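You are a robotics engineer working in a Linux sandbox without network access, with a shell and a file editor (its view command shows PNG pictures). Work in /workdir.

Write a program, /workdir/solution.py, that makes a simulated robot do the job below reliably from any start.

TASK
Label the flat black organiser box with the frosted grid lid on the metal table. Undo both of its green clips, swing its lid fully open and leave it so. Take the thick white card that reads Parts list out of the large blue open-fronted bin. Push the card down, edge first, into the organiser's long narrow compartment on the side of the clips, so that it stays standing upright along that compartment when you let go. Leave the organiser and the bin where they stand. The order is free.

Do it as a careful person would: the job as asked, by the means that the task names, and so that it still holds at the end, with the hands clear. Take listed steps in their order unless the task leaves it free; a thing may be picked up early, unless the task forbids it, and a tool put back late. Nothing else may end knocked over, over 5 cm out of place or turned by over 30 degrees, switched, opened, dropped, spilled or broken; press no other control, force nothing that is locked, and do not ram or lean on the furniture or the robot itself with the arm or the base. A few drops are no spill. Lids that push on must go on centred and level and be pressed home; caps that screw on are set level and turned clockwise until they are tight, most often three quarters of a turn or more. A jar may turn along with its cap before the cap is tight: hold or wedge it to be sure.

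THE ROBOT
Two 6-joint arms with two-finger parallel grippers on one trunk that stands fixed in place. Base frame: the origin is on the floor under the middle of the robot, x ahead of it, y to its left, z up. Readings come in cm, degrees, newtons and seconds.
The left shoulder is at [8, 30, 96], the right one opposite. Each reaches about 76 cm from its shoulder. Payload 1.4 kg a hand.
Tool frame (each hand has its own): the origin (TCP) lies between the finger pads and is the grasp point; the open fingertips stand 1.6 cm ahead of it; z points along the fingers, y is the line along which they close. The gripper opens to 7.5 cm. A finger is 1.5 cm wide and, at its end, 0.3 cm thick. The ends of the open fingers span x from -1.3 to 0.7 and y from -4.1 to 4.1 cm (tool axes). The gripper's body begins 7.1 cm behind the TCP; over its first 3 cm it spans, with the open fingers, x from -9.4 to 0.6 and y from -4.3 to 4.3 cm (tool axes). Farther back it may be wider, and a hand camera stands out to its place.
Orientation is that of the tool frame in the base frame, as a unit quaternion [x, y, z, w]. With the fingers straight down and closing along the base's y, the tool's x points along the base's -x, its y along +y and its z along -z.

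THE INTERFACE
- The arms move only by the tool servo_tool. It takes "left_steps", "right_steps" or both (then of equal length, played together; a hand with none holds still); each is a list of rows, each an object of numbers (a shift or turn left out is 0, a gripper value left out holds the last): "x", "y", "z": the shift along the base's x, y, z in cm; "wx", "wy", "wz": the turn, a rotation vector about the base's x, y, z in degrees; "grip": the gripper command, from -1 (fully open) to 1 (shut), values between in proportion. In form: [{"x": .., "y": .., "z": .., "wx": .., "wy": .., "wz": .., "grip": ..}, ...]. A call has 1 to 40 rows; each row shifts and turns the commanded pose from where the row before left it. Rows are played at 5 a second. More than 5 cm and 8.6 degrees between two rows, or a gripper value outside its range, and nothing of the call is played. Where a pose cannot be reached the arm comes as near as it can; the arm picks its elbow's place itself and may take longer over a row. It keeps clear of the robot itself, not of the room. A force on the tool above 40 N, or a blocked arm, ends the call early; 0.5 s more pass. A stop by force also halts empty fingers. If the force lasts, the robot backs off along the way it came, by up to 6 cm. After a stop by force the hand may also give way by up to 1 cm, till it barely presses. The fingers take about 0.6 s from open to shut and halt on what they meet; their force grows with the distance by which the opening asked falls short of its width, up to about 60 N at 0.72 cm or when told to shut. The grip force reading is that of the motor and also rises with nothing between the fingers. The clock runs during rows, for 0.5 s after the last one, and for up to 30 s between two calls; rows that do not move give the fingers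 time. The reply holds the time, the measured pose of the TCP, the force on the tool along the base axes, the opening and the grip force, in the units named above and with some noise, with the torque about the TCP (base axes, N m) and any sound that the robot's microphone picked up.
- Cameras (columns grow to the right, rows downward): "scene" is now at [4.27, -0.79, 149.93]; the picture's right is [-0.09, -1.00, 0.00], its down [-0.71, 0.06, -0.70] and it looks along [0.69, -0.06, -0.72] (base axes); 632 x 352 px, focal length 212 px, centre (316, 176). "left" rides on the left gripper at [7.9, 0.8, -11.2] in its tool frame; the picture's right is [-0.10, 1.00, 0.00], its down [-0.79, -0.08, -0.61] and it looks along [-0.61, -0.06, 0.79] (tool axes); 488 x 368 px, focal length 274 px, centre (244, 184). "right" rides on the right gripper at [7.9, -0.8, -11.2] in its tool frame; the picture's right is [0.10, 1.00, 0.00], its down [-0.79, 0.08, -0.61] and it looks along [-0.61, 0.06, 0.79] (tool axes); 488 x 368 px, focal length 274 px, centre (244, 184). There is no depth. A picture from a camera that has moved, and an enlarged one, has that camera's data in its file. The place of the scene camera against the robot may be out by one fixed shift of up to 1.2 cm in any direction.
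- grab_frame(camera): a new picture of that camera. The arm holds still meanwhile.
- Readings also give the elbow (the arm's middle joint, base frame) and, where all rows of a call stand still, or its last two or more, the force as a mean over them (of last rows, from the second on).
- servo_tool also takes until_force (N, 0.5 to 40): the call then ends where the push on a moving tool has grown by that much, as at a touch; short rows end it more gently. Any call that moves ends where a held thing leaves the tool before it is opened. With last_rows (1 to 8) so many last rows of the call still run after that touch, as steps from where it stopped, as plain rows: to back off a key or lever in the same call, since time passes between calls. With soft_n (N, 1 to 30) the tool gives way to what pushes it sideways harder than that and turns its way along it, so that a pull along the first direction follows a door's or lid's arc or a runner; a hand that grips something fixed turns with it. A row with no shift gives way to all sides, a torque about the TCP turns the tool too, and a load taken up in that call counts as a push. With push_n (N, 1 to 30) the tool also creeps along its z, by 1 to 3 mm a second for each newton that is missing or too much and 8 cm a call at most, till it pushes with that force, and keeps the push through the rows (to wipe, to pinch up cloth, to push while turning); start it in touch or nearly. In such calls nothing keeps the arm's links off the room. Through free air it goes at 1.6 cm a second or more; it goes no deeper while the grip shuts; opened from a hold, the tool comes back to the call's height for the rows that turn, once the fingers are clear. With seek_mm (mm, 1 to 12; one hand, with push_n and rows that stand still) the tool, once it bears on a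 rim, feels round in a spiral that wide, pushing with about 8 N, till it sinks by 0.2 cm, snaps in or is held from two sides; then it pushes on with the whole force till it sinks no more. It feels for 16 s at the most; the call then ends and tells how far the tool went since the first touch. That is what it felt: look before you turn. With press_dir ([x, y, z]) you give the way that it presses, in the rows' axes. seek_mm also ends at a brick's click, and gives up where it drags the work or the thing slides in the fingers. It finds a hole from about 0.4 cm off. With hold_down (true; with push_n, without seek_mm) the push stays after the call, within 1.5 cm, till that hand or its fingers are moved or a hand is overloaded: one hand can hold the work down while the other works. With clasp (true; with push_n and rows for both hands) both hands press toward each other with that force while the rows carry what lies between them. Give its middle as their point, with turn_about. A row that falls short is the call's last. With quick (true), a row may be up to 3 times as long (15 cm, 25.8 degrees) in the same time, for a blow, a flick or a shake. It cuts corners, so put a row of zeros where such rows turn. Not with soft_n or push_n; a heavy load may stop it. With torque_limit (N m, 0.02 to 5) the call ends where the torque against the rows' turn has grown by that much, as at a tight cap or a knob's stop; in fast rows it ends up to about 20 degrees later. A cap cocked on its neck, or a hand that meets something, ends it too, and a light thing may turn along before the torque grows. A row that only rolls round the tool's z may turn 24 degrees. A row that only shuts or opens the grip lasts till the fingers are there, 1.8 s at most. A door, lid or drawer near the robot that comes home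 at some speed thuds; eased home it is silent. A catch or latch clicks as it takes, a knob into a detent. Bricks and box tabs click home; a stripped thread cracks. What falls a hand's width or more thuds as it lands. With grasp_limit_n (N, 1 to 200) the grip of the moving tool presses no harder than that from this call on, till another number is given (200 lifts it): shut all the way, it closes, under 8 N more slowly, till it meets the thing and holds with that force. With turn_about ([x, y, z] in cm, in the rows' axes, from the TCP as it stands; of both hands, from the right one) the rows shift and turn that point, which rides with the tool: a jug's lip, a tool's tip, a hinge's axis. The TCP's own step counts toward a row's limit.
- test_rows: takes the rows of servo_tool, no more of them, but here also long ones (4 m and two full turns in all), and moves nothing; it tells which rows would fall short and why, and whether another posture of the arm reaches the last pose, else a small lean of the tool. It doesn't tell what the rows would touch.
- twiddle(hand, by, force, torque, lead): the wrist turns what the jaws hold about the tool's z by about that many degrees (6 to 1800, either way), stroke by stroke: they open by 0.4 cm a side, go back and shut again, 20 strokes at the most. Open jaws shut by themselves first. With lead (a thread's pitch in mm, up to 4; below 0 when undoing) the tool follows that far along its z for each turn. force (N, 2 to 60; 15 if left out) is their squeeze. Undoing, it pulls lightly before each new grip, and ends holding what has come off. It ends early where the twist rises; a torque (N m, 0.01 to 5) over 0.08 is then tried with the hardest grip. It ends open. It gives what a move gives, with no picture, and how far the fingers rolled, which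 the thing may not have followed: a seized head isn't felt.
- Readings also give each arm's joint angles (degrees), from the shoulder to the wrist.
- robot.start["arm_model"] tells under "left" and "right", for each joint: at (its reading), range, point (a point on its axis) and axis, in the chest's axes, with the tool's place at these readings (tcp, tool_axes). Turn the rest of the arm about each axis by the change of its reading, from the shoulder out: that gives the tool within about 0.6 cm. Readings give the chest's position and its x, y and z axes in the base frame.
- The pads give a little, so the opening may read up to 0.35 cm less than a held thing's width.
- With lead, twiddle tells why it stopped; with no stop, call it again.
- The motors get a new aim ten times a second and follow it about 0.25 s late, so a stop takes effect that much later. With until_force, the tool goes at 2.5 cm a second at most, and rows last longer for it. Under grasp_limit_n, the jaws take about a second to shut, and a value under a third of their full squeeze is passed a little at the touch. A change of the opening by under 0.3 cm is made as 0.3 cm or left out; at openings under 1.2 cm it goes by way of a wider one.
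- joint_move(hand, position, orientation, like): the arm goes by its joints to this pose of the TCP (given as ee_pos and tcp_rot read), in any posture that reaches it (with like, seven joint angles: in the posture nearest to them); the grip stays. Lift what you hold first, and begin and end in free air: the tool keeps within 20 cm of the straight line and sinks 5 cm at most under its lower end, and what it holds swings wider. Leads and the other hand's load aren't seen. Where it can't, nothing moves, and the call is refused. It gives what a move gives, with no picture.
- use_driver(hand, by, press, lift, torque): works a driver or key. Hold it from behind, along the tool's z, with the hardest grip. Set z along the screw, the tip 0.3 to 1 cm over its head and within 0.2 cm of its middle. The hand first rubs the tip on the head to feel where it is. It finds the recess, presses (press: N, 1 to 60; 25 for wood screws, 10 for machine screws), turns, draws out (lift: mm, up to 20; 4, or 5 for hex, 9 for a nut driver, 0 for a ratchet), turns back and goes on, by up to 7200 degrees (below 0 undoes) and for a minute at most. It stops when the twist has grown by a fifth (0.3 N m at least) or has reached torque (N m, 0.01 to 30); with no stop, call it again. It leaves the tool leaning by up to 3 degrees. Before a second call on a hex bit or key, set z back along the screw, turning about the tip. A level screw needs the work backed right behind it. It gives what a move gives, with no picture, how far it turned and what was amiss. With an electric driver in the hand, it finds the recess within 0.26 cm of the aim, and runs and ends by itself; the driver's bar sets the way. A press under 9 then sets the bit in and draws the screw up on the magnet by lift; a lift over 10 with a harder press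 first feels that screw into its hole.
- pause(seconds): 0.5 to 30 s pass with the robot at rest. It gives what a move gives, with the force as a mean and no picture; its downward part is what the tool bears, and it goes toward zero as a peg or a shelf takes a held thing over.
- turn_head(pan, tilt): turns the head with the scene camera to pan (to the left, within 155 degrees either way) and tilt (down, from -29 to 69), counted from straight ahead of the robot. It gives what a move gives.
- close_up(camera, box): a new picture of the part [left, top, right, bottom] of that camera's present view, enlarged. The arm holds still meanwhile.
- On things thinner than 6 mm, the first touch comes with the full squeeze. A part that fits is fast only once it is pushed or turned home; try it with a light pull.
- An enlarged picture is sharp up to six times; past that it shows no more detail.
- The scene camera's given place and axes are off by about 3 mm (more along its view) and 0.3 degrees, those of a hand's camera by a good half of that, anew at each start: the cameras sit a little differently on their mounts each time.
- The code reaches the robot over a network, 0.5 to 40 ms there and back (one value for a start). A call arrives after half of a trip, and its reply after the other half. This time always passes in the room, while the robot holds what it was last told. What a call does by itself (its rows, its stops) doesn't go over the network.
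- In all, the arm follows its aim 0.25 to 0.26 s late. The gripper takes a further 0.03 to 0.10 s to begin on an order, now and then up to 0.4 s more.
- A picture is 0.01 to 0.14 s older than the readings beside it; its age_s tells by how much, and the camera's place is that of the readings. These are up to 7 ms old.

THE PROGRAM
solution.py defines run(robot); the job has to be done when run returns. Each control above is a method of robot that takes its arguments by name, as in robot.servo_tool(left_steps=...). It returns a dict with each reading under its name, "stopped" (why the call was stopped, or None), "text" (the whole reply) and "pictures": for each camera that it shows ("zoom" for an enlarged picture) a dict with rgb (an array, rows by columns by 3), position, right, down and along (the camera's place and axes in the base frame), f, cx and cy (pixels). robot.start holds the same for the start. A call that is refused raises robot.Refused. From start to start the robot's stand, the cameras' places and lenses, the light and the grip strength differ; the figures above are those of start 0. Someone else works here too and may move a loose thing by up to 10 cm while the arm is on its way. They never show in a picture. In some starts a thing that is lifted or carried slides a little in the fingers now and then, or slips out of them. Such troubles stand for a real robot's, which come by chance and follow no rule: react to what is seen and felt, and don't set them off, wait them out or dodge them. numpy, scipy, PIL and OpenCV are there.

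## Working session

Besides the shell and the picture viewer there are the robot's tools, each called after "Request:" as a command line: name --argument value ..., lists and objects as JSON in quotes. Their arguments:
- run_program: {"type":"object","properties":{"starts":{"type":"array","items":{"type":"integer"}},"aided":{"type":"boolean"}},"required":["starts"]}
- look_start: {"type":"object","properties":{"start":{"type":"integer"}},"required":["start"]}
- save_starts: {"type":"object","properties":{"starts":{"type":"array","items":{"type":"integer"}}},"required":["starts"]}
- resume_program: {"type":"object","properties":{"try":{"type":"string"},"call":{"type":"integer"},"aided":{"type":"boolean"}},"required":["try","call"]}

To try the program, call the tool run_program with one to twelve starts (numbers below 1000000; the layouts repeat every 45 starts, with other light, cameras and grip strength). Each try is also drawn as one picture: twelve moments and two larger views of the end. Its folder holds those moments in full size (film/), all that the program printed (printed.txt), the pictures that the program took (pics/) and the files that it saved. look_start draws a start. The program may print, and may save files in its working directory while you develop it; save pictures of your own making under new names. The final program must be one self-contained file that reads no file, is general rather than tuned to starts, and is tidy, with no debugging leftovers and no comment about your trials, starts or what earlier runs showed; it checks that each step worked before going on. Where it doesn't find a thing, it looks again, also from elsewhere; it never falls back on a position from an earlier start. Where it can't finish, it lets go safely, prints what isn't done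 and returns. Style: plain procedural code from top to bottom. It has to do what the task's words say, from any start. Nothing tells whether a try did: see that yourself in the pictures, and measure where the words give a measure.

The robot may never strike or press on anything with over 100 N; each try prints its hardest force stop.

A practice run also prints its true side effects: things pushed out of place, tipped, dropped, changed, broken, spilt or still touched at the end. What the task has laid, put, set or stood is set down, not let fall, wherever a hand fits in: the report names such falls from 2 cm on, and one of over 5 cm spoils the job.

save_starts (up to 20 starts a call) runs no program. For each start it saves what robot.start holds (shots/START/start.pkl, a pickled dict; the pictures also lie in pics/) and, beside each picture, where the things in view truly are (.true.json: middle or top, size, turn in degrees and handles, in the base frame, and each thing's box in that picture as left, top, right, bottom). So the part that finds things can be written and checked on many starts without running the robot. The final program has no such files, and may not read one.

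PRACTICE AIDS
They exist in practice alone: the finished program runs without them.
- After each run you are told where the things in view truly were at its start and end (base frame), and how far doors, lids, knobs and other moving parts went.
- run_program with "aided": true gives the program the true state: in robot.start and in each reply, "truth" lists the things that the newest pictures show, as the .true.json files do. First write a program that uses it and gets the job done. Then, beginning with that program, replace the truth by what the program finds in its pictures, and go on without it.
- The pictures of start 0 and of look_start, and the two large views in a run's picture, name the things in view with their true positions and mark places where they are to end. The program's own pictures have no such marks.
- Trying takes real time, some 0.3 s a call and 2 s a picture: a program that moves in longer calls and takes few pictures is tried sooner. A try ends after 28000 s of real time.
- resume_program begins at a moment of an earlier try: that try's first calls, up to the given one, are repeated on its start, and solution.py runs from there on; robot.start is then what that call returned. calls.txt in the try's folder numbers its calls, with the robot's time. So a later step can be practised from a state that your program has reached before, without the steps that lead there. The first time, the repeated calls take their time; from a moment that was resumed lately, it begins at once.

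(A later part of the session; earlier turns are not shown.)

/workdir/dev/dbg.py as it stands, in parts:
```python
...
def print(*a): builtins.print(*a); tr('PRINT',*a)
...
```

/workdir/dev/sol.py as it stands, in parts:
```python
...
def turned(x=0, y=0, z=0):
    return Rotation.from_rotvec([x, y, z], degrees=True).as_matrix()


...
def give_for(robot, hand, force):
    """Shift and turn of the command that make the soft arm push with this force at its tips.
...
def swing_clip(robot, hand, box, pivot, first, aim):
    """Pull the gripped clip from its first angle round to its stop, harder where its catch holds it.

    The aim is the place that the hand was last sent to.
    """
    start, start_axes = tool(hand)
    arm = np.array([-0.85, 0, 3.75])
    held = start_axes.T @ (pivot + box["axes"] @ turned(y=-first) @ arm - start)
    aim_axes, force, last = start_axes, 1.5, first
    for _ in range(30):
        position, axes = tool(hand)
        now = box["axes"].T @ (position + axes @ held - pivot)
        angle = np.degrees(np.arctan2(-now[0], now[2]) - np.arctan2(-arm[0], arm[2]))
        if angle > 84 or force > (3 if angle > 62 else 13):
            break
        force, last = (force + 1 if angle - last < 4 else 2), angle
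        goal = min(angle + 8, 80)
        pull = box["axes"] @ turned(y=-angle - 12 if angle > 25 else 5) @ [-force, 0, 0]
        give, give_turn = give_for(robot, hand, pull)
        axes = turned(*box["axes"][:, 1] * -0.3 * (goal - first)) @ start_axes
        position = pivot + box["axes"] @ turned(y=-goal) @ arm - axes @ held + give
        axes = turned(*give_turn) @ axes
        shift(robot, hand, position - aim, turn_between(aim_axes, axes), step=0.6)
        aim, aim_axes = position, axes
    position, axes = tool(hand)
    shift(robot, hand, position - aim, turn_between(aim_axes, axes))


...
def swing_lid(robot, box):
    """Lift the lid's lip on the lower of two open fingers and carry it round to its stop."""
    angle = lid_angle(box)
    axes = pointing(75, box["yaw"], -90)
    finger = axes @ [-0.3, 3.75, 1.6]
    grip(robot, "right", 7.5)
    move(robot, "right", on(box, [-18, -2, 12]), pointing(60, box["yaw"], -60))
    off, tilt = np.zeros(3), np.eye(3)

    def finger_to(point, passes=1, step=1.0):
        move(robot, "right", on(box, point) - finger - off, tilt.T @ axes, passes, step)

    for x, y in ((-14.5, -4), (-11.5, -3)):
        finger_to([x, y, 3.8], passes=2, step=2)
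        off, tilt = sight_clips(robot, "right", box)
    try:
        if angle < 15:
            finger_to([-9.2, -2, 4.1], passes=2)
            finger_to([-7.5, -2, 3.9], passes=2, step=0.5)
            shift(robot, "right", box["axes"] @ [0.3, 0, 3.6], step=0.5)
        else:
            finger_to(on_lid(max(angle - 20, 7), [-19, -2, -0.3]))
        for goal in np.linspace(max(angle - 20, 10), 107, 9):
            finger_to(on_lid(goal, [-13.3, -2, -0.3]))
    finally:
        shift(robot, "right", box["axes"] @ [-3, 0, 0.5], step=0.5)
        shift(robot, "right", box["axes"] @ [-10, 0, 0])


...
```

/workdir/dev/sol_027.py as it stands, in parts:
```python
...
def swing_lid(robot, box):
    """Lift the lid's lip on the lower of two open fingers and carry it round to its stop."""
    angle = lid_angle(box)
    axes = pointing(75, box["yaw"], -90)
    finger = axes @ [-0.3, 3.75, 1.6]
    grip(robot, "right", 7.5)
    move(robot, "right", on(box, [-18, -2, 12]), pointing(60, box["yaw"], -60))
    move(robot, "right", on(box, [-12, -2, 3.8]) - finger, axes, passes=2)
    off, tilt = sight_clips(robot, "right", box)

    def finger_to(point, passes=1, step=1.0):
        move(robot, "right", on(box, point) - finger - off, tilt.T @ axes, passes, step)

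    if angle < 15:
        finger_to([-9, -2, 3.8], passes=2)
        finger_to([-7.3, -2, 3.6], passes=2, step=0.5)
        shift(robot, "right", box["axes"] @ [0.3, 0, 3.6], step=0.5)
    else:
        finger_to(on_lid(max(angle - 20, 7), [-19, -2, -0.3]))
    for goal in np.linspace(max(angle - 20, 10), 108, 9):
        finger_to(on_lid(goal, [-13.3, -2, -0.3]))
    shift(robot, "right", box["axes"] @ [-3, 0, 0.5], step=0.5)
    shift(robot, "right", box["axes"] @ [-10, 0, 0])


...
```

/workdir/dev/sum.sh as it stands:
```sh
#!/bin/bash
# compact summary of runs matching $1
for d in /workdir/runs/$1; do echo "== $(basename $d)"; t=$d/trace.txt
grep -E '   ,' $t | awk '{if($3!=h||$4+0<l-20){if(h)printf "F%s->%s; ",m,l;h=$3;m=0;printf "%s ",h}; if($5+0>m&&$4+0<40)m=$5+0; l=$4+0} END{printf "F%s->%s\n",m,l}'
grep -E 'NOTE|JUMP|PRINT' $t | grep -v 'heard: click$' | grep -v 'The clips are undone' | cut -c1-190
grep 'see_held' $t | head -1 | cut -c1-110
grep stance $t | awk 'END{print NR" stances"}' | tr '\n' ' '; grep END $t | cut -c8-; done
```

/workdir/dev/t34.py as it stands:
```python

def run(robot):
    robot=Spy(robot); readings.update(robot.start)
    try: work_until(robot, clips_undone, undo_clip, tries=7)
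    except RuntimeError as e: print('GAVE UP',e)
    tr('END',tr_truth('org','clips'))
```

```bash
cd /workdir && for r in $(ls runs | cut -d_ -f1 | sort -u | tail -32); do n=$(ls -d runs/${r}_* | wc -l); k=$(cat runs/${r}_*/printed.txt | grep -c "left the tool"); echo "$r n=$n lost=$k $(grep -l 'left the tool' runs/${r}_*/printed.txt | sed -E 's/.*start([0-9]+).*/\1/' | tr '\n' ' ')"; done
```

```text
038 n=1 lost=0 
039 n=1 lost=0 
040 n=1 lost=0 
041 n=1 lost=0 
042 n=6 lost=0 
043 n=12 lost=1 70 
044 n=12 lost=3 83 89 
045 n=5 lost=1 89 
046 n=1 lost=0 
047 n=5 lost=0 
048 n=1 lost=0 
049 n=1 lost=0 
050 n=6 lost=1 47 
051 n=1 lost=0 
052 n=1 lost=0 
053 n=3 lost=0 
054 n=12 lost=2 104 98 
055 n=12 lost=0 
056 n=1 lost=0 
057 n=1 lost=0 
058 n=8 lost=2 104 98 
059 n=1 lost=0 
060 n=8 lost=0 
061 n=1 lost=0 
062 n=1 lost=0 
063 n=5 lost=0 
064 n=7 lost=0 
065 n=1 lost=0 
066 n=3 lost=0 
067 n=3 lost=0 
068 n=8 lost=4 1 104 98 
069 n=12 lost=4 112 114 115 116 
```

```bash
cd /workdir && head -c 1500 runs/069_start112/calls.txt; echo; for s in 112 114 115 116; do echo "== $s"; grep -n -i -B6 -A1 "stop" runs/069_start$s/calls.txt | cut -c1-200 | head -20; done; for r in 058 060 064 066; do echo $r $(ls -d runs/${r}_* | sed 's/.*start//'); done
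```

```text
1 2.0 s servo_tool
2 4.2 s servo_tool
3 5.2 s turn_head
4 5.2 s grab_frame
5 5.2 s close_up
6 7.0 s servo_tool
7 9.1 s servo_tool
8 10.6 s servo_tool
9 11.3 s servo_tool
10 12.0 s servo_tool
11 15.1 s servo_tool
12 16.2 s servo_tool
13 16.9 s servo_tool
14 17.0 s grab_frame
15 18.6 s servo_tool
16 19.5 s servo_tool
17 20.4 s servo_tool
18 21.4 s servo_tool
19 22.3 s servo_tool
20 23.2 s servo_tool
21 24.1 s servo_tool
22 25.0 s servo_tool
23 27.7 s servo_tool
24 27.7 s grab_frame
25 29.0 s servo_tool
26 29.7 s servo_tool
27 30.4 s servo_tool
28 31.8 s servo_tool
29 33.5 s servo_tool
30 34.8 s servo_tool
31 35.5 s servo_tool
32 36.4 s servo_tool
33 37.3 s servo_tool
34 38.2 s servo_tool
35 39.3 s servo_tool
36 40.6 s servo_tool
37 41.4 s servo_tool
38 42.3 s servo_tool
39 43.2 s servo_tool
40 43.9 s servo_tool
41 45.2 s servo_tool
42 46.1 s servo_tool
43 47.9 s servo_tool
44 48.8 s servo_tool
45 50.1 s servo_tool
46 53.4 s servo_tool
47 55.5 s servo_tool
48 57.6 s servo_tool
49 57.6 s grab_frame
50 57.6 s close_up
51 59.4 s servo_tool
52 62.7 s servo_tool
53 64.2 s servo_tool
54 64.9 s servo_tool
55 66.2 s servo_tool
56 68.1 s servo_tool
57 69.2 s servo_tool
58 70.0 s servo_tool
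59 70.0 s grab_frame
60 71.7 s servo_tool
61 72.6 s servo_tool
62 73.5 s servo_tool
63 74.4 s servo_tool
64 75.3 s servo_tool
65 76.2 s servo_tool
66 77.1 s servo_tool
67 78.0 s servo_tool
68 81.2 s servo_tool
69 81.2 s grab_frame
70 82.4 s servo_tool
71 83.2 s servo_tool
72 83.9 s servo_tool
73 85.2 s
== 112
== 114
== 115
== 116
058 101 104 4408 6610 70 91 96 98
060 104 4408 57 6610 70 91 96 98
064 1 104 4408 6610 91 96 98
066 0 1 3
```

```bash
cd /workdir && for s in 110 111 112 114 115 116; do echo "== $s"; awk '{c=($4=="servo_tool")?".":($4=="grab_frame")?"G":($4=="close_up")?"Z("int($2)")":substr($4,1,1); printf "%s",c} END{print ""}' runs/069_start$s/calls.txt; done; cat dev/sol.py dev/dbg.py > solution.py
```

```text
== 110
..tGZ(5)........G.........G..........................GZ(59)........G.........G......................GZ(111)GZ(112)....G..G..................GZ(146)GZ(147)GZ(148)....G..G.........GZ(170)..GZ(174).GZ(177)...pGZ(182)...GZ(190)
== 111
..tGZ(5)........G........G..........................GZ(58)........G........G...............................GZ(120)........G........G..................GZ(167)GZ(167)....G..G..................GZ(201)GZ(202)GZ(203)....G..G.........GZ(224)..GZ(228).GZ(231)...pGZ(237)...GZ(245)
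== 112
..tGZ(5)........G.........G........................GZ(57)........G.........G.....................GZ(108)GZ(109)....G..G..................GZ(143)GZ(144)GZ(145)....G..G............GZ(170)GZ(171)....G..G.........GZ(192)..GZ(196).GZ(199)...pGZ(204)...GZ(212)
== 114
..tGZ(5)........G........G........................GZ(55)........G.......G...............GZ(100)........G.......G........................GZ(149)GZ(150)....G..G..................GZ(183)GZ(184)GZ(185)....G..G.........GZ(206)..GZ(209).GZ(213)...pGZ(218)...GZ(226)
== 115
..tGZ(5)........G........G.......................GZ(57)........G........G..................GZ(104)........G.........G...........................GZ(158)GZ(159)....G..G..................GZ(193)GZ(194)GZ(195)....G..G.........GZ(217)..GZ(221).GZ(224)...pGZ(229)...GZ(237)
== 116
..tGZ(5)........G.........G..................GZ(52)........G......G.......................GZ(102)........G.........G....................GZ(152)GZ(152)....G..G..................GZ(186)GZ(187)GZ(187)....G..G.........GZ(209)..GZ(213).GZ(216)...pGZ(222)...GZ(230)
```

Request:
run_program --starts '[110,111,112,114,115,116]' --aided true

```text
start 110: the program ran to its end; ended at 194 s after 170 calls; force stops 0; side effects: none; picture: runs/070_start110/film.png
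truly, at the start (base frame, cm): near organiser front clip middle [40.7, -13.0, 89.3], turned to 0.0 degrees (shut 0.0, open 75.0); near organiser rear clip middle [40.7, 3.0, 89.3], turned to 0.0 degrees (shut 0.0, open 75.0); near organiser lid middle [48.6, -5.0, 90.4], turned to -0.0 degrees (shut 0.0, open 105.0); parts manual middle [51.0, 18.9, 93.6], turned -90.0 degrees; stacking bin middle [51.0, 27.0, 91.2], turned -90.0 degrees; parts organiser middle [49.0, -5.0, 87.5], turned 0.0 degrees; front pull cord middle [68.7, -12.5, 86.1]; lid pull block middle [73.5, -11.2, 86.8], turned -90.0 degrees; waffle iron lid middle [79.5, -29.6, 92.5], turned to -0.0 degrees (shut 0.0, open 100.0); waffle iron middle [79.9, -29.6, 87.7], turned -90.0 degrees; rear pull cord middle [75.5, -11.0, 86.2]; browning dial middle [80.5, -29.6, 95.4], turned to 0.0 degrees (shut 0.0, open 240.0); paper towel middle [82.8, -29.0, 85.0], its own corners [[65.8, -18.0, 85.0], [65.8, -40.0, 85.0], [99.8, -40.0, 85.0], [99.8, -18.0, 85.0]], 100% lying open; round flask middle [71.8, 44.5, 91.8], turned -90.0 degrees; control cabinet door middle [38.0, 42.1, 47.0], turned to 0.0 degrees (shut 0.0, open 115.0)
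truly, at the end (base frame, cm): near organiser front clip middle [39.5, -13.1, 87.0], turned to 75.0 degrees (shut 0.0, open 75.0); near organiser rear clip middle [39.3, 2.9, 87.0], turned to 75.0 degrees (shut 0.0, open 75.0); near organiser lid middle [58.8, -4.9, 97.8], turned to 105.0 degrees (shut 0.0, open 105.0); parts manual middle [46.0, -5.6, 93.6], turned -179.0 degrees; near organiser compartment top [45.5, -5.0, 85.4], turned 1.0 degrees; stacking bin middle [51.0, 27.0, 91.2], turned -90.0 degrees; parts organiser middle [49.2, -5.0, 87.5], turned 1.0 degrees
truly, parts that move: near organiser front clip turns from 0 (shut) to 75 (open) degrees: 0 at the start, 0 to 75 on the way, 75 at the end; near organiser rear clip turns from 0 (shut) to 75 (open) degrees: 0 at the start, 0 to 75 on the way, 75 at the end; near organiser lid turns from 0 (shut) to 105 (open) degrees: -0 at the start, -0 to 105 on the way, 105 at the end; waffle iron lid turns from 0 (shut) to 100 (open) degrees: -0 at the start, -0 to -0 on the way, -0 at the end; browning dial turns from 0 (shut) to 240 (open) degrees: 0 at the start, 0 to 0 on the way, 0 at the end; control cabinet door turns from 0 (shut) to 115 (open) degrees: 0 at the start, 0 to 0 on the way, 0 at the end
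The clips are undone, the lid is open and the card stands in the organiser.

start 111: the program ran to its end; ended at 193 s after 167 calls; force stops 0; side effects: none; picture: runs/070_start111/film.png
truly, at the start (base frame, cm): near organiser front clip middle [45.7, -23.0, 89.3], turned to 0.0 degrees (shut 0.0, open 75.0); near organiser rear clip middle [45.7, -7.0, 89.3], turned to 0.0 degrees (shut 0.0, open 75.0); near organiser lid middle [53.6, -15.0, 90.4], turned to -0.0 degrees (shut 0.0, open 105.0); parts manual middle [56.0, 8.9, 93.6], turned -90.0 degrees; parts organiser middle [54.0, -15.0, 87.5], turned 0.0 degrees; stacking bin middle [56.0, 17.0, 91.2], turned -90.0 degrees; front pull cord middle [73.7, -22.5, 86.1]; lid pull block middle [78.5, -21.2, 86.8], turned -90.0 degrees; cabinet latch middle [42.6, 54.7, 59.5], turned to -0.0 degrees (shut 0.0, open 90.0); rear pull cord middle [80.5, -21.0, 86.2]; control cabinet door middle [43.0, 32.1, 47.0], turned to 0.0 degrees (shut 0.0, open 115.0)
truly, at the end (base frame, cm): near organiser front clip middle [44.8, -23.1, 87.0], turned to 75.0 degrees (shut 0.0, open 75.0); near organiser rear clip middle [44.5, -7.1, 87.0], turned to 75.0 degrees (shut 0.0, open 75.0); near organiser lid middle [64.0, -14.6, 97.8], turned to 105.0 degrees (shut 0.0, open 105.0); parts manual middle [51.2, -15.5, 93.6], turned -179.0 degrees; near organiser compartment top [50.8, -15.0, 85.4], turned 1.0 degrees; stacking bin middle [56.0, 17.0, 91.2], turned -90.0 degrees; parts organiser middle [54.5, -14.9, 87.5], turned 1.0 degrees
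truly, parts that move: near organiser front clip turns from 0 (shut) to 75 (open) degrees: 0 at the start, 0 to 75 on the way, 75 at the end; near organiser rear clip turns from 0 (shut) to 75 (open) degrees: 0 at the start, 0 to 75 on the way, 75 at the end; near organiser lid turns from 0 (shut) to 105 (open) degrees: -0 at the start, -0 to 105 on the way, 105 at the end; cabinet latch turns from 0 (shut) to 90 (open) degrees: -0 at the start, -0 to -0 on the way, -0 at the end; control cabinet door turns from 0 (shut) to 115 (open) degrees: 0 at the start, 0 to 0 on the way, 0 at the end; waffle iron lid turns from 0 (shut) to 100 (open) degrees: -0 at the start, -0 to -0 on the way, -0 at the end; browning dial turns from 0 (shut) to 240 (open) degrees: 0 at the start, 0 to 0 on the way, 0 at the end
The clips are undone, the lid is open and the card stands in the organiser.

start 112: the program ran to its end; ended at 231 s after 197 calls; force stops 0; side effects: none; picture: runs/070_start112/film.png
truly, at the start (base frame, cm): near organiser front clip middle [45.7, -18.0, 89.3], turned to 0.0 degrees (shut 0.0, open 75.0); near organiser rear clip middle [45.7, -2.0, 89.3], turned to 0.0 degrees (shut 0.0, open 75.0); near organiser lid middle [53.6, -10.0, 90.4], turned to -0.0 degrees (shut 0.0, open 105.0); parts manual middle [56.0, 13.9, 93.6], turned -90.0 degrees; near organiser compartment top [50.3, -10.0, 85.4], turned 0.0 degrees; parts organiser middle [54.0, -10.0, 87.5], turned 0.0 degrees; stacking bin middle [56.0, 22.0, 91.2], turned -90.0 degrees; front pull cord middle [73.7, -17.5, 86.1]; lid pull block middle [78.5, -16.2, 86.8], turned -90.0 degrees; cabinet latch middle [42.6, 59.7, 59.5], turned to -0.0 degrees (shut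 0.0, open 90.0); rear pull cord middle [80.5, -16.0, 86.2]; control cabinet door middle [43.0, 37.1, 47.0], turned to 0.0 degrees (shut 0.0, open 115.0)
truly, at the end (base frame, cm): near organiser front clip middle [44.3, -17.9, 87.0], turned to 75.0 degrees (shut 0.0, open 75.0); near organiser rear clip middle [44.3, -1.9, 87.0], turned to 75.0 degrees (shut 0.0, open 75.0); near organiser lid middle [63.7, -10.0, 97.8], turned to 105.0 degrees (shut 0.0, open 105.0); parts manual middle [50.8, -10.4, 93.6], turned -180.0 degrees; near organiser compartment top [50.4, -9.9, 85.4], turned 0.0 degrees; stacking bin middle [56.0, 22.0, 91.2], turned -90.0 degrees; parts organiser middle [54.1, -9.9, 87.5], turned 0.0 degrees
truly, parts that move: near organiser front clip turns from 0 (shut) to 75 (open) degrees: 0 at the start, 0 to 75 on the way, 75 at the end; near organiser rear clip turns from 0 (shut) to 75 (open) degrees: 0 at the start, 0 to 75 on the way, 75 at the end; near organiser lid turns from 0 (shut) to 105 (open) degrees: -0 at the start, -0 to 105 on the way, 105 at the end; cabinet latch turns from 0 (shut) to 90 (open) degrees: -0 at the start, -0 to -0 on the way, -0 at the end; control cabinet door turns from 0 (shut) to 115 (open) degrees: 0 at the start, 0 to 0 on the way, 0 at the end; waffle iron lid turns from 0 (shut) to 100 (open) degrees: -0 at the start, -0 to -0 on the way, -0 at the end; browning dial turns from 0 (shut) to 240 (open) degrees: 0 at the start, 0 to 0 on the way, 0 at the end
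Looking again: the right hand was stopped: stopped in row 4 (right hand): the held thing left the tool; the commanded pose is now the measured one
The clips are undone, the lid is open and the card stands in the organiser.

start 114: the program ran to its end; ended at 223 s after 195 calls; force stops 0; side effects: none; picture: runs/070_start114/film.png
truly, at the start (base frame, cm): near organiser front clip middle [40.7, -18.0, 89.3], turned to 0.0 degrees (shut 0.0, open 75.0); near organiser rear clip middle [40.7, -2.0, 89.3], turned to 0.0 degrees (shut 0.0, open 75.0); near organiser lid middle [48.6, -10.0, 90.4], turned to -0.0 degrees (shut 0.0, open 105.0); parts manual middle [51.0, 13.9, 93.6], turned -90.0 degrees; parts organiser middle [49.0, -10.0, 87.5], turned 0.0 degrees; stacking bin middle [51.0, 22.0, 91.2], turned -90.0 degrees; front pull cord middle [68.7, -17.5, 86.1]; lid pull block middle [73.5, -16.2, 86.8], turned -90.0 degrees; rear pull cord middle [75.5, -16.0, 86.2]; waffle iron lid middle [79.5, -34.6, 92.5], turned to -0.0 degrees (shut 0.0, open 100.0); waffle iron middle [79.9, -34.6, 87.7], turned -90.0 degrees; browning dial middle [80.5, -34.6, 95.4], turned to 0.0 degrees (shut 0.0, open 240.0); cabinet latch middle [37.6, 59.7, 59.5], turned to -0.0 degrees (shut 0.0, open 90.0); round flask middle [71.8, 39.5, 91.8], turned -90.0 degrees; control cabinet door middle [38.0, 37.1, 47.0], turned to 0.0 degrees (shut 0.0, open 115.0); paper towel middle [82.8, -34.0, 85.0], its own corners [[65.8, -23.0, 85.0], [65.8, -45.0, 85.0], [99.8, -45.0, 85.0], [99.8, -23.0, 85.0]], 100% lying open
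truly, at the end (base frame, cm): near organiser front clip middle [39.2, -18.0, 87.0], turned to 75.0 degrees (shut 0.0, open 75.0); near organiser rear clip middle [39.3, -2.0, 87.0], turned to 75.0 degrees (shut 0.0, open 75.0); near organiser lid middle [58.6, -10.0, 97.8], turned to 105.0 degrees (shut 0.0, open 105.0); parts manual middle [45.9, -10.3, 93.6], turned -180.0 degrees; near organiser compartment top [45.4, -10.0, 85.4], turned 0.0 degrees; stacking bin middle [51.0, 22.0, 91.2], turned -90.0 degrees; parts organiser middle [49.1, -10.0, 87.5], turned 0.0 degrees
truly, parts that move: near organiser front clip turns from 0 (shut) to 75 (open) degrees: 0 at the start, 0 to 75 on the way, 75 at the end; near organiser rear clip turns from 0 (shut) to 75 (open) degrees: 0 at the start, 0 to 75 on the way, 75 at the end; near organiser lid turns from 0 (shut) to 105 (open) degrees: -0 at the start, -0 to 105 on the way, 105 at the end; waffle iron lid turns from 0 (shut) to 100 (open) degrees: -0 at the start, -0 to -0 on the way, -0 at the end; browning dial turns from 0 (shut) to 240 (open) degrees: 0 at the start, 0 to 0 on the way, 0 at the end; cabinet latch turns from 0 (shut) to 90 (open) degrees: -0 at the start, -0 to -0 on the way, -0 at the end; control cabinet door turns from 0 (shut) to 115 (open) degrees: 0 at the start, 0 to 0 on the way, 0 at the end
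Looking again: the right hand was stopped: stopped in row 3 (right hand): the held thing left the tool; the commanded pose is now the measured one
The clips are undone, the lid is open and the card stands in the organiser.

start 115: the program ran to its end; ended at 186 s after 162 calls; force stops 0; side effects: none; picture: runs/070_start115/film.png
truly, at the start (base frame, cm): near organiser front clip middle [40.7, -13.0, 89.3], turned to 0.0 degrees (shut 0.0, open 75.0); near organiser rear clip middle [40.7, 3.0, 89.3], turned to 0.0 degrees (shut 0.0, open 75.0); near organiser lid middle [48.6, -5.0, 90.4], turned to -0.0 degrees (shut 0.0, open 105.0); parts manual middle [51.0, 18.9, 93.6], turned -90.0 degrees; stacking bin middle [51.0, 27.0, 91.2], turned -90.0 degrees; parts organiser middle [49.0, -5.0, 87.5], turned 0.0 degrees; front pull cord middle [68.7, -12.5, 86.1]; lid pull block middle [73.5, -11.2, 86.8], turned -90.0 degrees; waffle iron lid middle [79.5, -29.6, 92.5], turned to -0.0 degrees (shut 0.0, open 100.0); waffle iron middle [79.9, -29.6, 87.7], turned -90.0 degrees; rear pull cord middle [75.5, -11.0, 86.2]; browning dial middle [80.5, -29.6, 95.4], turned to 0.0 degrees (shut 0.0, open 240.0); paper towel middle [82.8, -29.0, 85.0], its own corners [[65.8, -18.0, 85.0], [65.8, -40.0, 85.0], [99.8, -40.0, 85.0], [99.8, -18.0, 85.0]], 100% lying open; round flask middle [71.8, 44.5, 91.8], turned -90.0 degrees; control cabinet door middle [38.0, 42.1, 47.0], turned to 0.0 degrees (shut 0.0, open 115.0)
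truly, at the end (base frame, cm): near organiser front clip middle [39.4, -13.0, 87.0], turned to 75.0 degrees (shut 0.0, open 75.0); near organiser rear clip middle [39.3, 3.0, 87.0], turned to 75.0 degrees (shut 0.0, open 75.0); near organiser lid middle [58.8, -4.9, 97.8], turned to 105.0 degrees (shut 0.0, open 105.0); parts manual middle [46.5, -5.3, 93.6], turned -179.0 degrees; near organiser compartment top [45.5, -5.0, 85.4], turned 0.0 degrees; stacking bin middle [51.0, 27.0, 91.2], turned -90.0 degrees; parts organiser middle [49.2, -5.0, 87.5], turned 0.0 degrees
truly, parts that move: near organiser front clip turns from 0 (shut) to 75 (open) degrees: 0 at the start, 0 to 75 on the way, 75 at the end; near organiser rear clip turns from 0 (shut) to 75 (open) degrees: 0 at the start, 0 to 75 on the way, 75 at the end; near organiser lid turns from 0 (shut) to 105 (open) degrees: -0 at the start, -0 to 105 on the way, 105 at the end; waffle iron lid turns from 0 (shut) to 100 (open) degrees: -0 at the start, -0 to -0 on the way, -0 at the end; browning dial turns from 0 (shut) to 240 (open) degrees: 0 at the start, 0 to 0 on the way, 0 at the end; control cabinet door turns from 0 (shut) to 115 (open) degrees: 0 at the start, 0 to 0 on the way, 0 at the end
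The clips are undone, the lid is open and the card stands in the organiser.

start 116: the program ran to its end; ended at 189 s after 163 calls; force stops 0; side effects: none; picture: runs/070_start116/film.png
truly, at the start (base frame, cm): near organiser front clip middle [45.7, -23.0, 89.3], turned to 0.0 degrees (shut 0.0, open 75.0); near organiser rear clip middle [45.7, -7.0, 89.3], turned to 0.0 degrees (shut 0.0, open 75.0); near organiser lid middle [53.6, -15.0, 90.4], turned to -0.0 degrees (shut 0.0, open 105.0); parts manual middle [56.0, 8.9, 93.6], turned -90.0 degrees; parts organiser middle [54.0, -15.0, 87.5], turned 0.0 degrees; stacking bin middle [56.0, 17.0, 91.2], turned -90.0 degrees; front pull cord middle [73.7, -22.5, 86.1]; lid pull block middle [78.5, -21.2, 86.8], turned -90.0 degrees; cabinet latch middle [42.6, 54.7, 59.5], turned to -0.0 degrees (shut 0.0, open 90.0); rear pull cord middle [80.5, -21.0, 86.2]; control cabinet door middle [43.0, 32.1, 47.0], turned to 0.0 degrees (shut 0.0, open 115.0)
truly, at the end (base frame, cm): near organiser front clip middle [44.3, -23.0, 87.0], turned to 75.0 degrees (shut 0.0, open 75.0); near organiser rear clip middle [44.3, -7.0, 87.0], turned to 75.0 degrees (shut 0.0, open 75.0); near organiser lid middle [63.7, -15.0, 97.8], turned to 105.0 degrees (shut 0.0, open 105.0); parts manual middle [51.0, -15.6, 93.6], turned -179.0 degrees; near organiser compartment top [50.4, -15.0, 85.4], turned 0.0 degrees; stacking bin middle [56.0, 17.0, 91.2], turned -90.0 degrees; parts organiser middle [54.1, -15.0, 87.5], turned 0.0 degrees
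truly, parts that move: near organiser front clip turns from 0 (shut) to 75 (open) degrees: 0 at the start, 0 to 75 on the way, 75 at the end; near organiser rear clip turns from 0 (shut) to 75 (open) degrees: 0 at the start, 0 to 75 on the way, 75 at the end; near organiser lid turns from 0 (shut) to 105 (open) degrees: -0 at the start, -0 to 105 on the way, 105 at the end; cabinet latch turns from 0 (shut) to 90 (open) degrees: -0 at the start, -0 to -0 on the way, -0 at the end; control cabinet door turns from 0 (shut) to 115 (open) degrees: 0 at the start, 0 to 0 on the way, 0 at the end; waffle iron lid turns from 0 (shut) to 100 (open) degrees: -0 at the start, -0 to -0 on the way, -0 at the end; browning dial turns from 0 (shut) to 240 (open) degrees: 0 at the start, 0 to 0 on the way, 0 at the end
The clips are undone, the lid is open and the card stands in the organiser.
```

```bash
cd /workdir && cp dev/sol_069.py solution.py; dev/sum.sh '070_*'; for s in 110 111 112 114 115 116; do echo == $s; grep -E 'GRIP|   ,|NOTE' runs/070_start$s/trace.txt | grep -v 'click$' | cut -c1-130 | sed -E 's/org \[.*\] [-0-9.]+ 0 //' ; done
```

```text
== 070_start110
right F3.5->83; left F5->81
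  174 see_held_card moved in hand [ 0.   -0.61  1.58] [ 8.31 -8.74  1.36]
5 stances ND | org [49.2, -5.0, 87.5] 1.0 0 clips 75.0 75.0 lid 105.0 bin [51.0, 27.0, 91.2] -90.0 card [46.0, -5.6, 93.6] -179.0 0 [85.4, 101.9]
== 070_start111
left F4->80; right F7.5->78
  172 see_held_card moved in hand [ 0.37  0.37 -0.42] [-0.46  2.1   0.46]
5 stances ND | org [54.5, -14.9, 87.5] 1.0 0 clips 75.0 75.0 lid 105.0 bin [56.0, 17.0, 91.2] -90.0 card [51.2, -15.5, 93.6] -179.0 0 [85.4, 101.9]
== 070_start112
right F3.5->40; left F4->83; right F0->79
   36 NOTE ['swing_clip'] stopped in row 4 (right hand): the held thing left the tool; the commanded pose is now the measured one
   43 PRINT Looking again: the right hand was stopped: stopped in row 4 (right hand): the held thing left the tool; the commanded pose is now the measured one
  210 see_held_card moved in hand [-0.17  0.22  0.29] [ 0.04  0.94 -0.53]
5 stances ND | org [54.1, -9.9, 87.5] 0.0 0 clips 75.0 75.0 lid 105.0 bin [56.0, 22.0, 91.2] -90.0 card [50.8, -10.4, 93.6] -180.0 0 [85.4, 101.9]
== 070_start114
left F3->80; right F3->80
   86 NOTE ['swing_clip'] stopped in row 3 (right hand): the held thing left the tool; the commanded pose is now the measured one
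   93 PRINT Looking again: the right hand was stopped: stopped in row 3 (right hand): the held thing left the tool; the commanded pose is now the measured one
  204 see_held_card moved in hand [ 0.85  0.77 -1.07] [4.37 0.68 0.37]
5 stances ND | org [49.1, -10.0, 87.5] 0.0 0 clips 75.0 75.0 lid 105.0 bin [51.0, 22.0, 91.2] -90.0 card [45.9, -10.3, 93.6] -180.0 0 [85.4, 101.9]
== 070_start115
right F4->79; left F3->83
  166 see_held_card moved in hand [-0.8  -1.08  0.64] [ 2.23 -2.25 -0.24]
5 stances ND | org [49.2, -5.0, 87.5] 0.0 0 clips 75.0 75.0 lid 105.0 bin [51.0, 27.0, 91.2] -90.0 card [46.5, -5.3, 93.6] -179.0 0 [85.4, 101.9]
== 070_start116
right F4.5->75; left F4->83
  168 see_held_card moved in hand [-0.82  0.69  0.37] [ 1.   -1.3  -0.46]
5 stances ND | org [54.1, -15.0, 87.5] 0.0 0 clips 75.0 75.0 lid 105.0 bin [56.0, 17.0, 91.2] -90.0 card [51.0, -15.6, 93.6] -179.0 0 [85.4, 101.9]
== 110
   36 GRIP right short None err [0.2  0.05 0.43] 3.96 | org [49.0, -5.0, 87.5] 0.0 0
   36    , right 0 2.5 | clips -0.0 0.0 [1.3, 0.8, 2.9]
   37    , right 3 3.5 | clips 1.5 0.0 [5.1, 2.2, 1.9]
   38    , right 9 2 | clips 5.3 0.0 [5.3, 0.7, 2.8]
   39    , right 10 3 | clips 7.4 0.0 [4.4, 1.7, 2.8]
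   40    , right 15 2 | clips 11.2 0.0 [2.0, 1.8, 1.8]
   41    , right 20 2 | clips 16.8 0.0 [4.3, 0.2, 4.0]
   42    , right 26 2 | clips 22.1 0.0 [2.4, 2.4, 2.4]
   42    , right 44 2 | clips 36.3 0.0 [0.9, 0.9, 2.0]
   44    , right 62 2 | clips 54.6 0.0 [2.4, 2.4, 3.5]
   45    , right 80 2 | clips 72.7 0.0 [-0.5, 4.1, 3.6]
   46    , right 83 3 | clips 75.0 0.0 [-4.8, -1.8, 8.4]
   46    , right 83 4 | clips 75.0 0.0 [-5.3, -1.7, 8.4]
   90 GRIP left short None err [-0.02 -0.06  0.23] 3.99 | org [49.2, -5.0, 87.5] 0.0 0
   90    , left 0 2.5 | clips 75.0 0.1 [-2.0, 0.4, 1.6]
   91    , left 4 2 | clips 75.0 1.7 [5.7, -2.1, 1.9]
   92    , left 6 3 | clips 75.0 3.7 [6.2, -2.5, 1.7]
   93    , left 7 4 | clips 75.0 4.6 [6.0, -2.9, 1.7]
   94    , left 11 5 | clips 75.0 8.0 [6.3, -1.4, 2.2]
   95    , left 36 2 | clips 75.0 32.1 [3.4, -1.1, 1.4]
   96    , left 46 2 | clips 75.0 42.2 [4.7, -4.2, 1.5]
   97    , left 56 2 | clips 75.0 50.4 [3.1, -0.3, 1.2]
   98    , left 70 2 | clips 75.0 63.2 [2.7, -2.1, 0.4]
   99    , left 79 2 | clips 75.0 69.9 [3.5, -4.1, 1.7]
  100    , left 80 3 | clips 75.0 70.5 [1.6, -0.4, 2.9]
  100    , left 81 4 | clips 75.0 71.7 [1.7, -0.5, 2.1]
== 111
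   33 GRIP left short None err [-0.11  0.12  0.11] 3.98 | org [54.0, -15.0, 87.5] 0.0 0
   33    , left 0 2.5 | clips 0.0 -0.0 [1.9, -2.5, 2.6]
   34    , left 6 2 | clips 0.0 2.6 [5.3, -5.7, 4.0]
   35    , left 8 3 | clips 0.0 4.4 [6.9, -6.6, 4.0]
   36    , left 10 4 | clips 0.0 5.0 [7.1, -4.9, 3.5]
   37    , left 19 2 | clips 0.0 13.2 [8.2, -7.6, 3.2]
   38    , left 26 2 | clips 0.0 21.3 [4.7, -5.9, 3.3]
   39    , left 36 2 | clips 0.0 30.3 [0.4, 0.6, 2.1]
   40    , left 47 2 | clips 0.0 42.2 [2.5, -4.0, 3.7]
   41    , left 69 2 | clips 0.0 65.5 [2.6, -5.2, 2.3]
   42    , left 79 2 | clips 0.0 75.0 [-1.0, -2.3, 5.0]
   42    , left 79 3 | clips 0.0 75.0 [-1.2, -3.5, 4.3]
   43    , left 80 4 | clips 0.0 75.0 [-1.6, -1.9, 6.9]
   87 GRIP right short None err [0.22 0.08 0.36] 3.98 | org [54.0, -15.0, 87.5] 0.0 0
   87    , right 2 2.5 | clips 0.1 75.0 [-3.4, -0.3, 0.3]
   89    , right 5 3.5 | clips 1.9 75.0 [5.4, 2.0, 2.2]
   90    , right 7 4.5 | clips 3.0 75.0 [6.7, 0.7, 2.9]
   91    , right 8 5.5 | clips 3.7 75.0 [4.1, 0.5, 0.7]
   92    , right 9 6.5 | clips 4.2 75.0 [7.1, 0.8, 2.4]
   92    , right 11 7.5 | clips 4.9 75.0 [7.1, 1.5, 2.1]
   93    , right 28 2 | clips 22.0 75.0 [5.0, 2.3, 2.7]
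   95    , right 55 2 | clips 52.9 75.0 [1.6, 1.7, 2.7]
   96    , right 74 2 | clips 75.0 75.0 [2.1, 0.4, 3.1]
   97    , right 77 3 | clips 75.0 75.0 [-3.9, -0.8, 8.3]
   98    , right 78 4 | clips 75.0 75.0 [-8.7, -3.0, 8.1]
== 112
   33 GRIP right short None err [-0.14 -0.04  0.06] 3.98 | org [54.0, -10.0, 87.5] 0.0 0
   33    , right 0 2.5 | clips 0.0 0.0 [-7.6, -2.0, 0.2]
   34    , right 3 3.5 | clips 2.0 0.0 [6.6, 1.1, -0.4]
   35    , right 20 2 | clips 16.7 0.0 [5.1, 1.0, 1.6]
   36    , right 40 2 | clips 34.7 0.0 [6.4, 2.9, 0.1]
   36 NOTE ['swing_clip'] stopped in row 4 (right hand): the held thing left the tool; the commanded pose is now the measured one
   82 GRIP left short None err [-0.34  0.18 -0.36] 4.0 | org [54.0, -10.0, 87.5] 0.0 0
   82    , left 0 2.5 | clips 50.0 0.1 [-2.0, 0.9, 0.4]
   83    , left 6 2 | clips 50.0 2.5 [7.4, -7.3, 2.6]
   84    , left 9 3 | clips 50.0 5.0 [5.8, -4.3, 2.8]
   85    , left 11 4 | clips 50.0 6.4 [6.6, -4.5, 2.8]
   86    , left 28 2 | clips 50.0 22.6 [3.5, -3.1, 0.6]
   87    , left 60 2 | clips 50.0 55.3 [1.7, -4.4, 1.8]
   88    , left 81 2 | clips 50.1 75.0 [2.4, -3.9, 2.3]
   89    , left 83 3 | clips 50.1 75.0 [-0.1, -0.6, 4.7]
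   90    , left 83 4 | clips 50.1 75.0 [-2.8, 0.9, 4.4]
  134 GRIP right short None err [-0.02  0.22  0.19] 4.0 | org [54.0, -10.0, 87.5] 0.0 0
  134    , right 50 2.5 | clips 51.9 75.0 [-1.2, -1.5, 1.3]
  135    , right 69 2 | clips 69.4 75.0 [4.3, 0.7, 2.1]
  136    , right 77 2 | clips 75.0 75.0 [3.5, 1.4, 3.9]
  137    , right 79 3 | clips 75.0 75.0 [1.8, 2.1, 5.8]
  138    , right 79 4 | clips 75.0 75.0 [-1.2, -1.7, 5.3]
== 114
   32 GRIP left short None err [ 0.12 -0.2   0.58] 3.94 | org [49.0, -10.0, 87.5] 0.0 0
   32    , left 0 2.5 | clips 0.0 0.0 [-2.1, 0.8, 1.0]
   33    , left 6 2 | clips 0.0 1.7 [6.6, -3.7, 3.1]
   34    , left 6 3 | clips 0.0 2.4 [5.1, -3.3, 3.7]
   35    , left 10 2 | clips 0.0 5.0 [3.0, -0.2, 2.0]
   36    , left 14 3 | clips 0.0 8.9 [3.1, -2.9, 4.1]
   36    , left 30 2 | clips 0.0 23.1 [4.7, -5.4, 2.6]
   38    , left 55 2 | clips 0.0 46.7 [2.8, -3.2, 2.6]
   39    , left 80 2 | clips 0.0 70.9 [3.2, -5.9, 1.3]
   80 GRIP right short None err [0.21 0.17 0.52] 3.94 | org [49.0, -10.0, 87.5] 0.0 0
   80    , right 2 2.5 | clips 0.0 75.0 [-1.0, 0.4, 1.8]
   82    , right 6 2 | clips 2.6 75.0 [6.9, 0.2, 0.8]
   82    , right 7 3 | clips 4.2 75.0 [3.8, 0.6, 0.0]
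   83    , right 11 2 | clips 7.3 75.0 [3.9, -0.2, 0.3]
   84    , right 14 3 | clips 10.1 75.0 [3.4, 0.5, 2.0]
   85    , right 29 2 | clips 22.6 75.0 [3.8, 1.2, 2.6]
   86    , right 54 2 | clips 42.2 75.0 [4.4, 3.0, 0.6]
   86 NOTE ['swing_clip'] stopped in row 3 (right hand): the held thing left the tool; the commanded pose is now the measured one
  128 GRIP right short None err [-0.15  0.18 -0.11] 4.01 | org [49.0, -10.0, 87.5] 0.0 0
  128    , right 43 2.5 | clips 42.8 75.0 [1.3, 2.0, 2.1]
  129    , right 62 2 | clips 61.0 75.0 [2.7, -1.7, 1.4]
  130    , right 78 2 | clips 75.0 75.0 [4.6, 0.6, 3.4]
  131    , right 80 3 | clips 75.0 75.0 [1.5, -0.7, 6.6]
  132    , right 80 4 | clips 75.0 75.0 [-1.8, -1.1, 8.4]
== 115
   34 GRIP right short None err [-0.21  0.18  0.19] 3.99 | org [49.0, -5.0, 87.5] 0.0 0
   34    , right 1 2.5 | clips 0.0 0.0 [-0.2, 0.4, 1.3]
   35    , right 5 2 | clips 2.6 0.0 [6.6, 2.1, 0.8]
   36    , right 7 3 | clips 4.5 0.0 [7.6, 2.2, 1.6]
   37    , right 10 4 | clips 6.1 0.0 [6.8, 0.9, 1.6]
   38    , right 36 2 | clips 31.9 0.0 [5.7, 3.5, 0.8]
   39    , right 57 2 | clips 53.0 0.0 [5.0, 2.1, -0.1]
   40    , right 75 2 | clips 72.8 0.0 [2.1, 1.9, 1.9]
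   41    , right 79 3 | clips 75.0 0.0 [-2.5, -0.1, 5.7]
   42    , right 79 4 | clips 75.0 0.0 [-5.6, -2.4, 10.2]
   85 GRIP left short None err [ 0.14 -0.15  0.48] 3.98 | org [49.0, -5.0, 87.5] 0.0 0
   85    , left 1 2.5 | clips 75.0 0.0 [0.2, -1.3, 2.5]
   86    , left 6 2 | clips 75.0 1.9 [6.1, -2.7, 2.7]
   87    , left 7 3 | clips 75.0 3.6 [5.1, -2.4, 1.5]
   88    , left 12 2 | clips 75.0 7.5 [3.4, -0.5, 2.1]
   89    , left 14 3 | clips 75.0 9.5 [4.2, -2.2, 2.7]
   90    , left 32 2 | clips 75.0 24.4 [2.3, -1.4, 0.6]
   91    , left 52 2 | clips 75.0 44.4 [4.4, -4.7, 0.8]
   92    , left 71 2 | clips 75.0 62.3 [5.4, -5.3, -0.1]
   93    , left 83 2 | clips 75.0 73.7 [0.2, 1.9, 3.8]
== 116
   31 GRIP right short None err [0.08 0.04 0.16] 3.99 | org [54.0, -15.0, 87.5] 0.0 0
   31    , right 0 2.5 | clips 0.0 0.0 [-0.9, -0.3, 1.1]
   32    , right 2 3.5 | clips 1.8 0.0 [6.1, 1.1, 1.0]
   33    , right 4 4.5 | clips 2.7 0.0 [6.4, -0.5, 1.3]
   34    , right 10 2 | clips 6.3 0.0 [6.2, -0.1, 1.9]
   35    , right 11 3 | clips 8.3 0.0 [3.3, -0.9, 0.0]
   36    , right 12 4 | clips 8.9 0.0 [3.9, -0.7, 1.3]
   37    , right 23 2 | clips 19.2 0.0 [4.7, 1.4, 1.4]
   38    , right 30 2 | clips 25.6 0.0 [4.2, 0.8, 2.2]
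   39    , right 47 2 | clips 41.6 0.0 [0.8, -0.3, 0.1]
   40    , right 61 2 | clips 53.5 0.0 [2.5, 0.2, 1.2]
   41    , right 75 2 | clips 66.3 0.0 [1.3, -0.7, 2.3]
   86 GRIP left short None err [-0.06  0.13  0.33] 3.98 | org [54.0, -14.9, 87.5] 0.0 0
   86    , left 0 2.5 | clips 75.0 0.0 [-3.1, 1.9, 0.3]
   88    , left 6 2 | clips 75.0 2.0 [8.7, -8.1, 4.5]
   88    , left 9 3 | clips 75.0 4.8 [5.4, -5.2, 3.3]
   89    , left 13 4 | clips 75.0 8.2 [6.8, -5.2, 3.8]
   90    , left 45 2 | clips 75.0 39.6 [5.3, -5.7, 1.5]
   92    , left 72 2 | clips 75.0 66.7 [4.2, -6.6, 1.9]
   93    , left 83 2 | clips 75.0 75.0 [0.1, -0.6, 2.9]
   94    , left 83 3 | clips 75.0 75.0 [-0.1, -3.7, 3.1]
   95    , left 83 4 | clips 75.0 75.0 [0.3, -4.1, 5.2]
```

```bash
cd /workdir && python - <<'E'
import glob,re,numpy as np
C=[];L=[]
for f in sorted(glob.glob('runs/0[4-7]*/trace.txt')):
    lid=None
    for l in open(f):
        m=re.search(r'find_organiser \[.*?\] \S+ \[\s*(\S+)\s+(\S+?)\s*\] \| org .* clips (\S+) (\S+) lid (\S+)',l)
        if m:
            try:a,b,c,d,lid=map(float,m.groups())
            except ValueError: continue
            C+=[(a,c),(b,d)]
        m=re.search(r'lid_angle (\d+)',l)
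        if m and lid is not None: L.append((int(m[1]),lid))
C=np.array(C);L=np.array(L)
k=C[:,1]>60; e=C[k,0]-C[k,1]; print(len(e),np.percentile(e,[0,1,5,50,95,99,100]).round(1)); print(np.sort(C[k,1])[:20])
k=L[:,1]>90; e=L[k,0]-L[k,1]; print(len(e),np.unique(e.round(),return_counts=True)); print(np.sort(L[k,1])[:10])
E
grep -h '   ;' runs/070_start110/trace.txt | tail -6 | cut -c1-150
```

```text
472 [-8.6 -4.8 -0.8  0.4  1.4  1.6  1.9]
[69.6 70.1 70.7 71.2 72.3 73.2 73.3 73.5 73.5 74.7 74.8 74.8 74.8 74.9
 74.9 74.9 74.9 75.  75.  75. ]
32 (array([-1.,  0.,  1.,  2.]), array([ 2, 18,  7,  5]))
[105. 105. 105. 105. 105. 105. 105. 105. 105. 105.]
  137    ; [50.17, -6.91, 107.63] [-4.6, -3.5, -2.3] | lid 67.9 org [49.2, -5.0, 87.5] 1.0 0
  138    ; [52.75, -6.96, 108.03] [-5.9, -3.8, -1.4] | lid 79.0 org [49.2, -5.0, 87.5] 1.0 0
  139    ; [55.63, -7.0, 108.29] [-5.9, -3.4, -1.7] | lid 92.1 org [49.2, -5.0, 87.5] 1.0 0
  140    ; [58.46, -6.86, 107.8] [-7.5, -4.5, -0.7] | lid 105.0 org [49.2, -5.0, 87.5] 1.0 0
  142    ; [56.04, -6.81, 107.37] [4.9, 4.0, 0.6] | lid 105.0 org [49.2, -5.0, 87.5] 1.0 0
  144    ; [46.01, -6.84, 107.63] [3.1, 0.6, -0.6] | lid 105.0 org [49.2, -5.0, 87.5] 1.0 0
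```

```bash
cd /workdir && python - <<'E'
s=open('dev/sol.py').read()
old="""        pull = box["axes"] @ turned(y=-angle - 12 if angle > 25 else 5) @ [-force, 0, 0]
        give, give_turn = give_for(robot, hand, pull)
"""
new="""        pull = turned(y=-angle - 12) @ [-force, 0, -1.5] if angle > 19 else turned(y=5) @ [-force, 0, 0]
        give, give_turn = give_for(robot, hand, box["axes"] @ pull)
"""
assert old in s
s=s.replace(old,new)
old="""    The aim is the place that the hand was last sent to.
"""
new="""    Past the catch, a slight push toward the pivot keeps the clip in the fingers.
    The aim is the place that the hand was last sent to.
"""
s=s.replace(old,new)
s=s.replace("np.linspace(max(angle - 20, 10), 107, 9)","np.linspace(max(angle - 20, 10), 108, 9)")
open('dev/sol.py','w').write(s)
E
cat dev/sol.py dev/dbg.py dev/t34.py > solution.py
```

```text
(no output)
```

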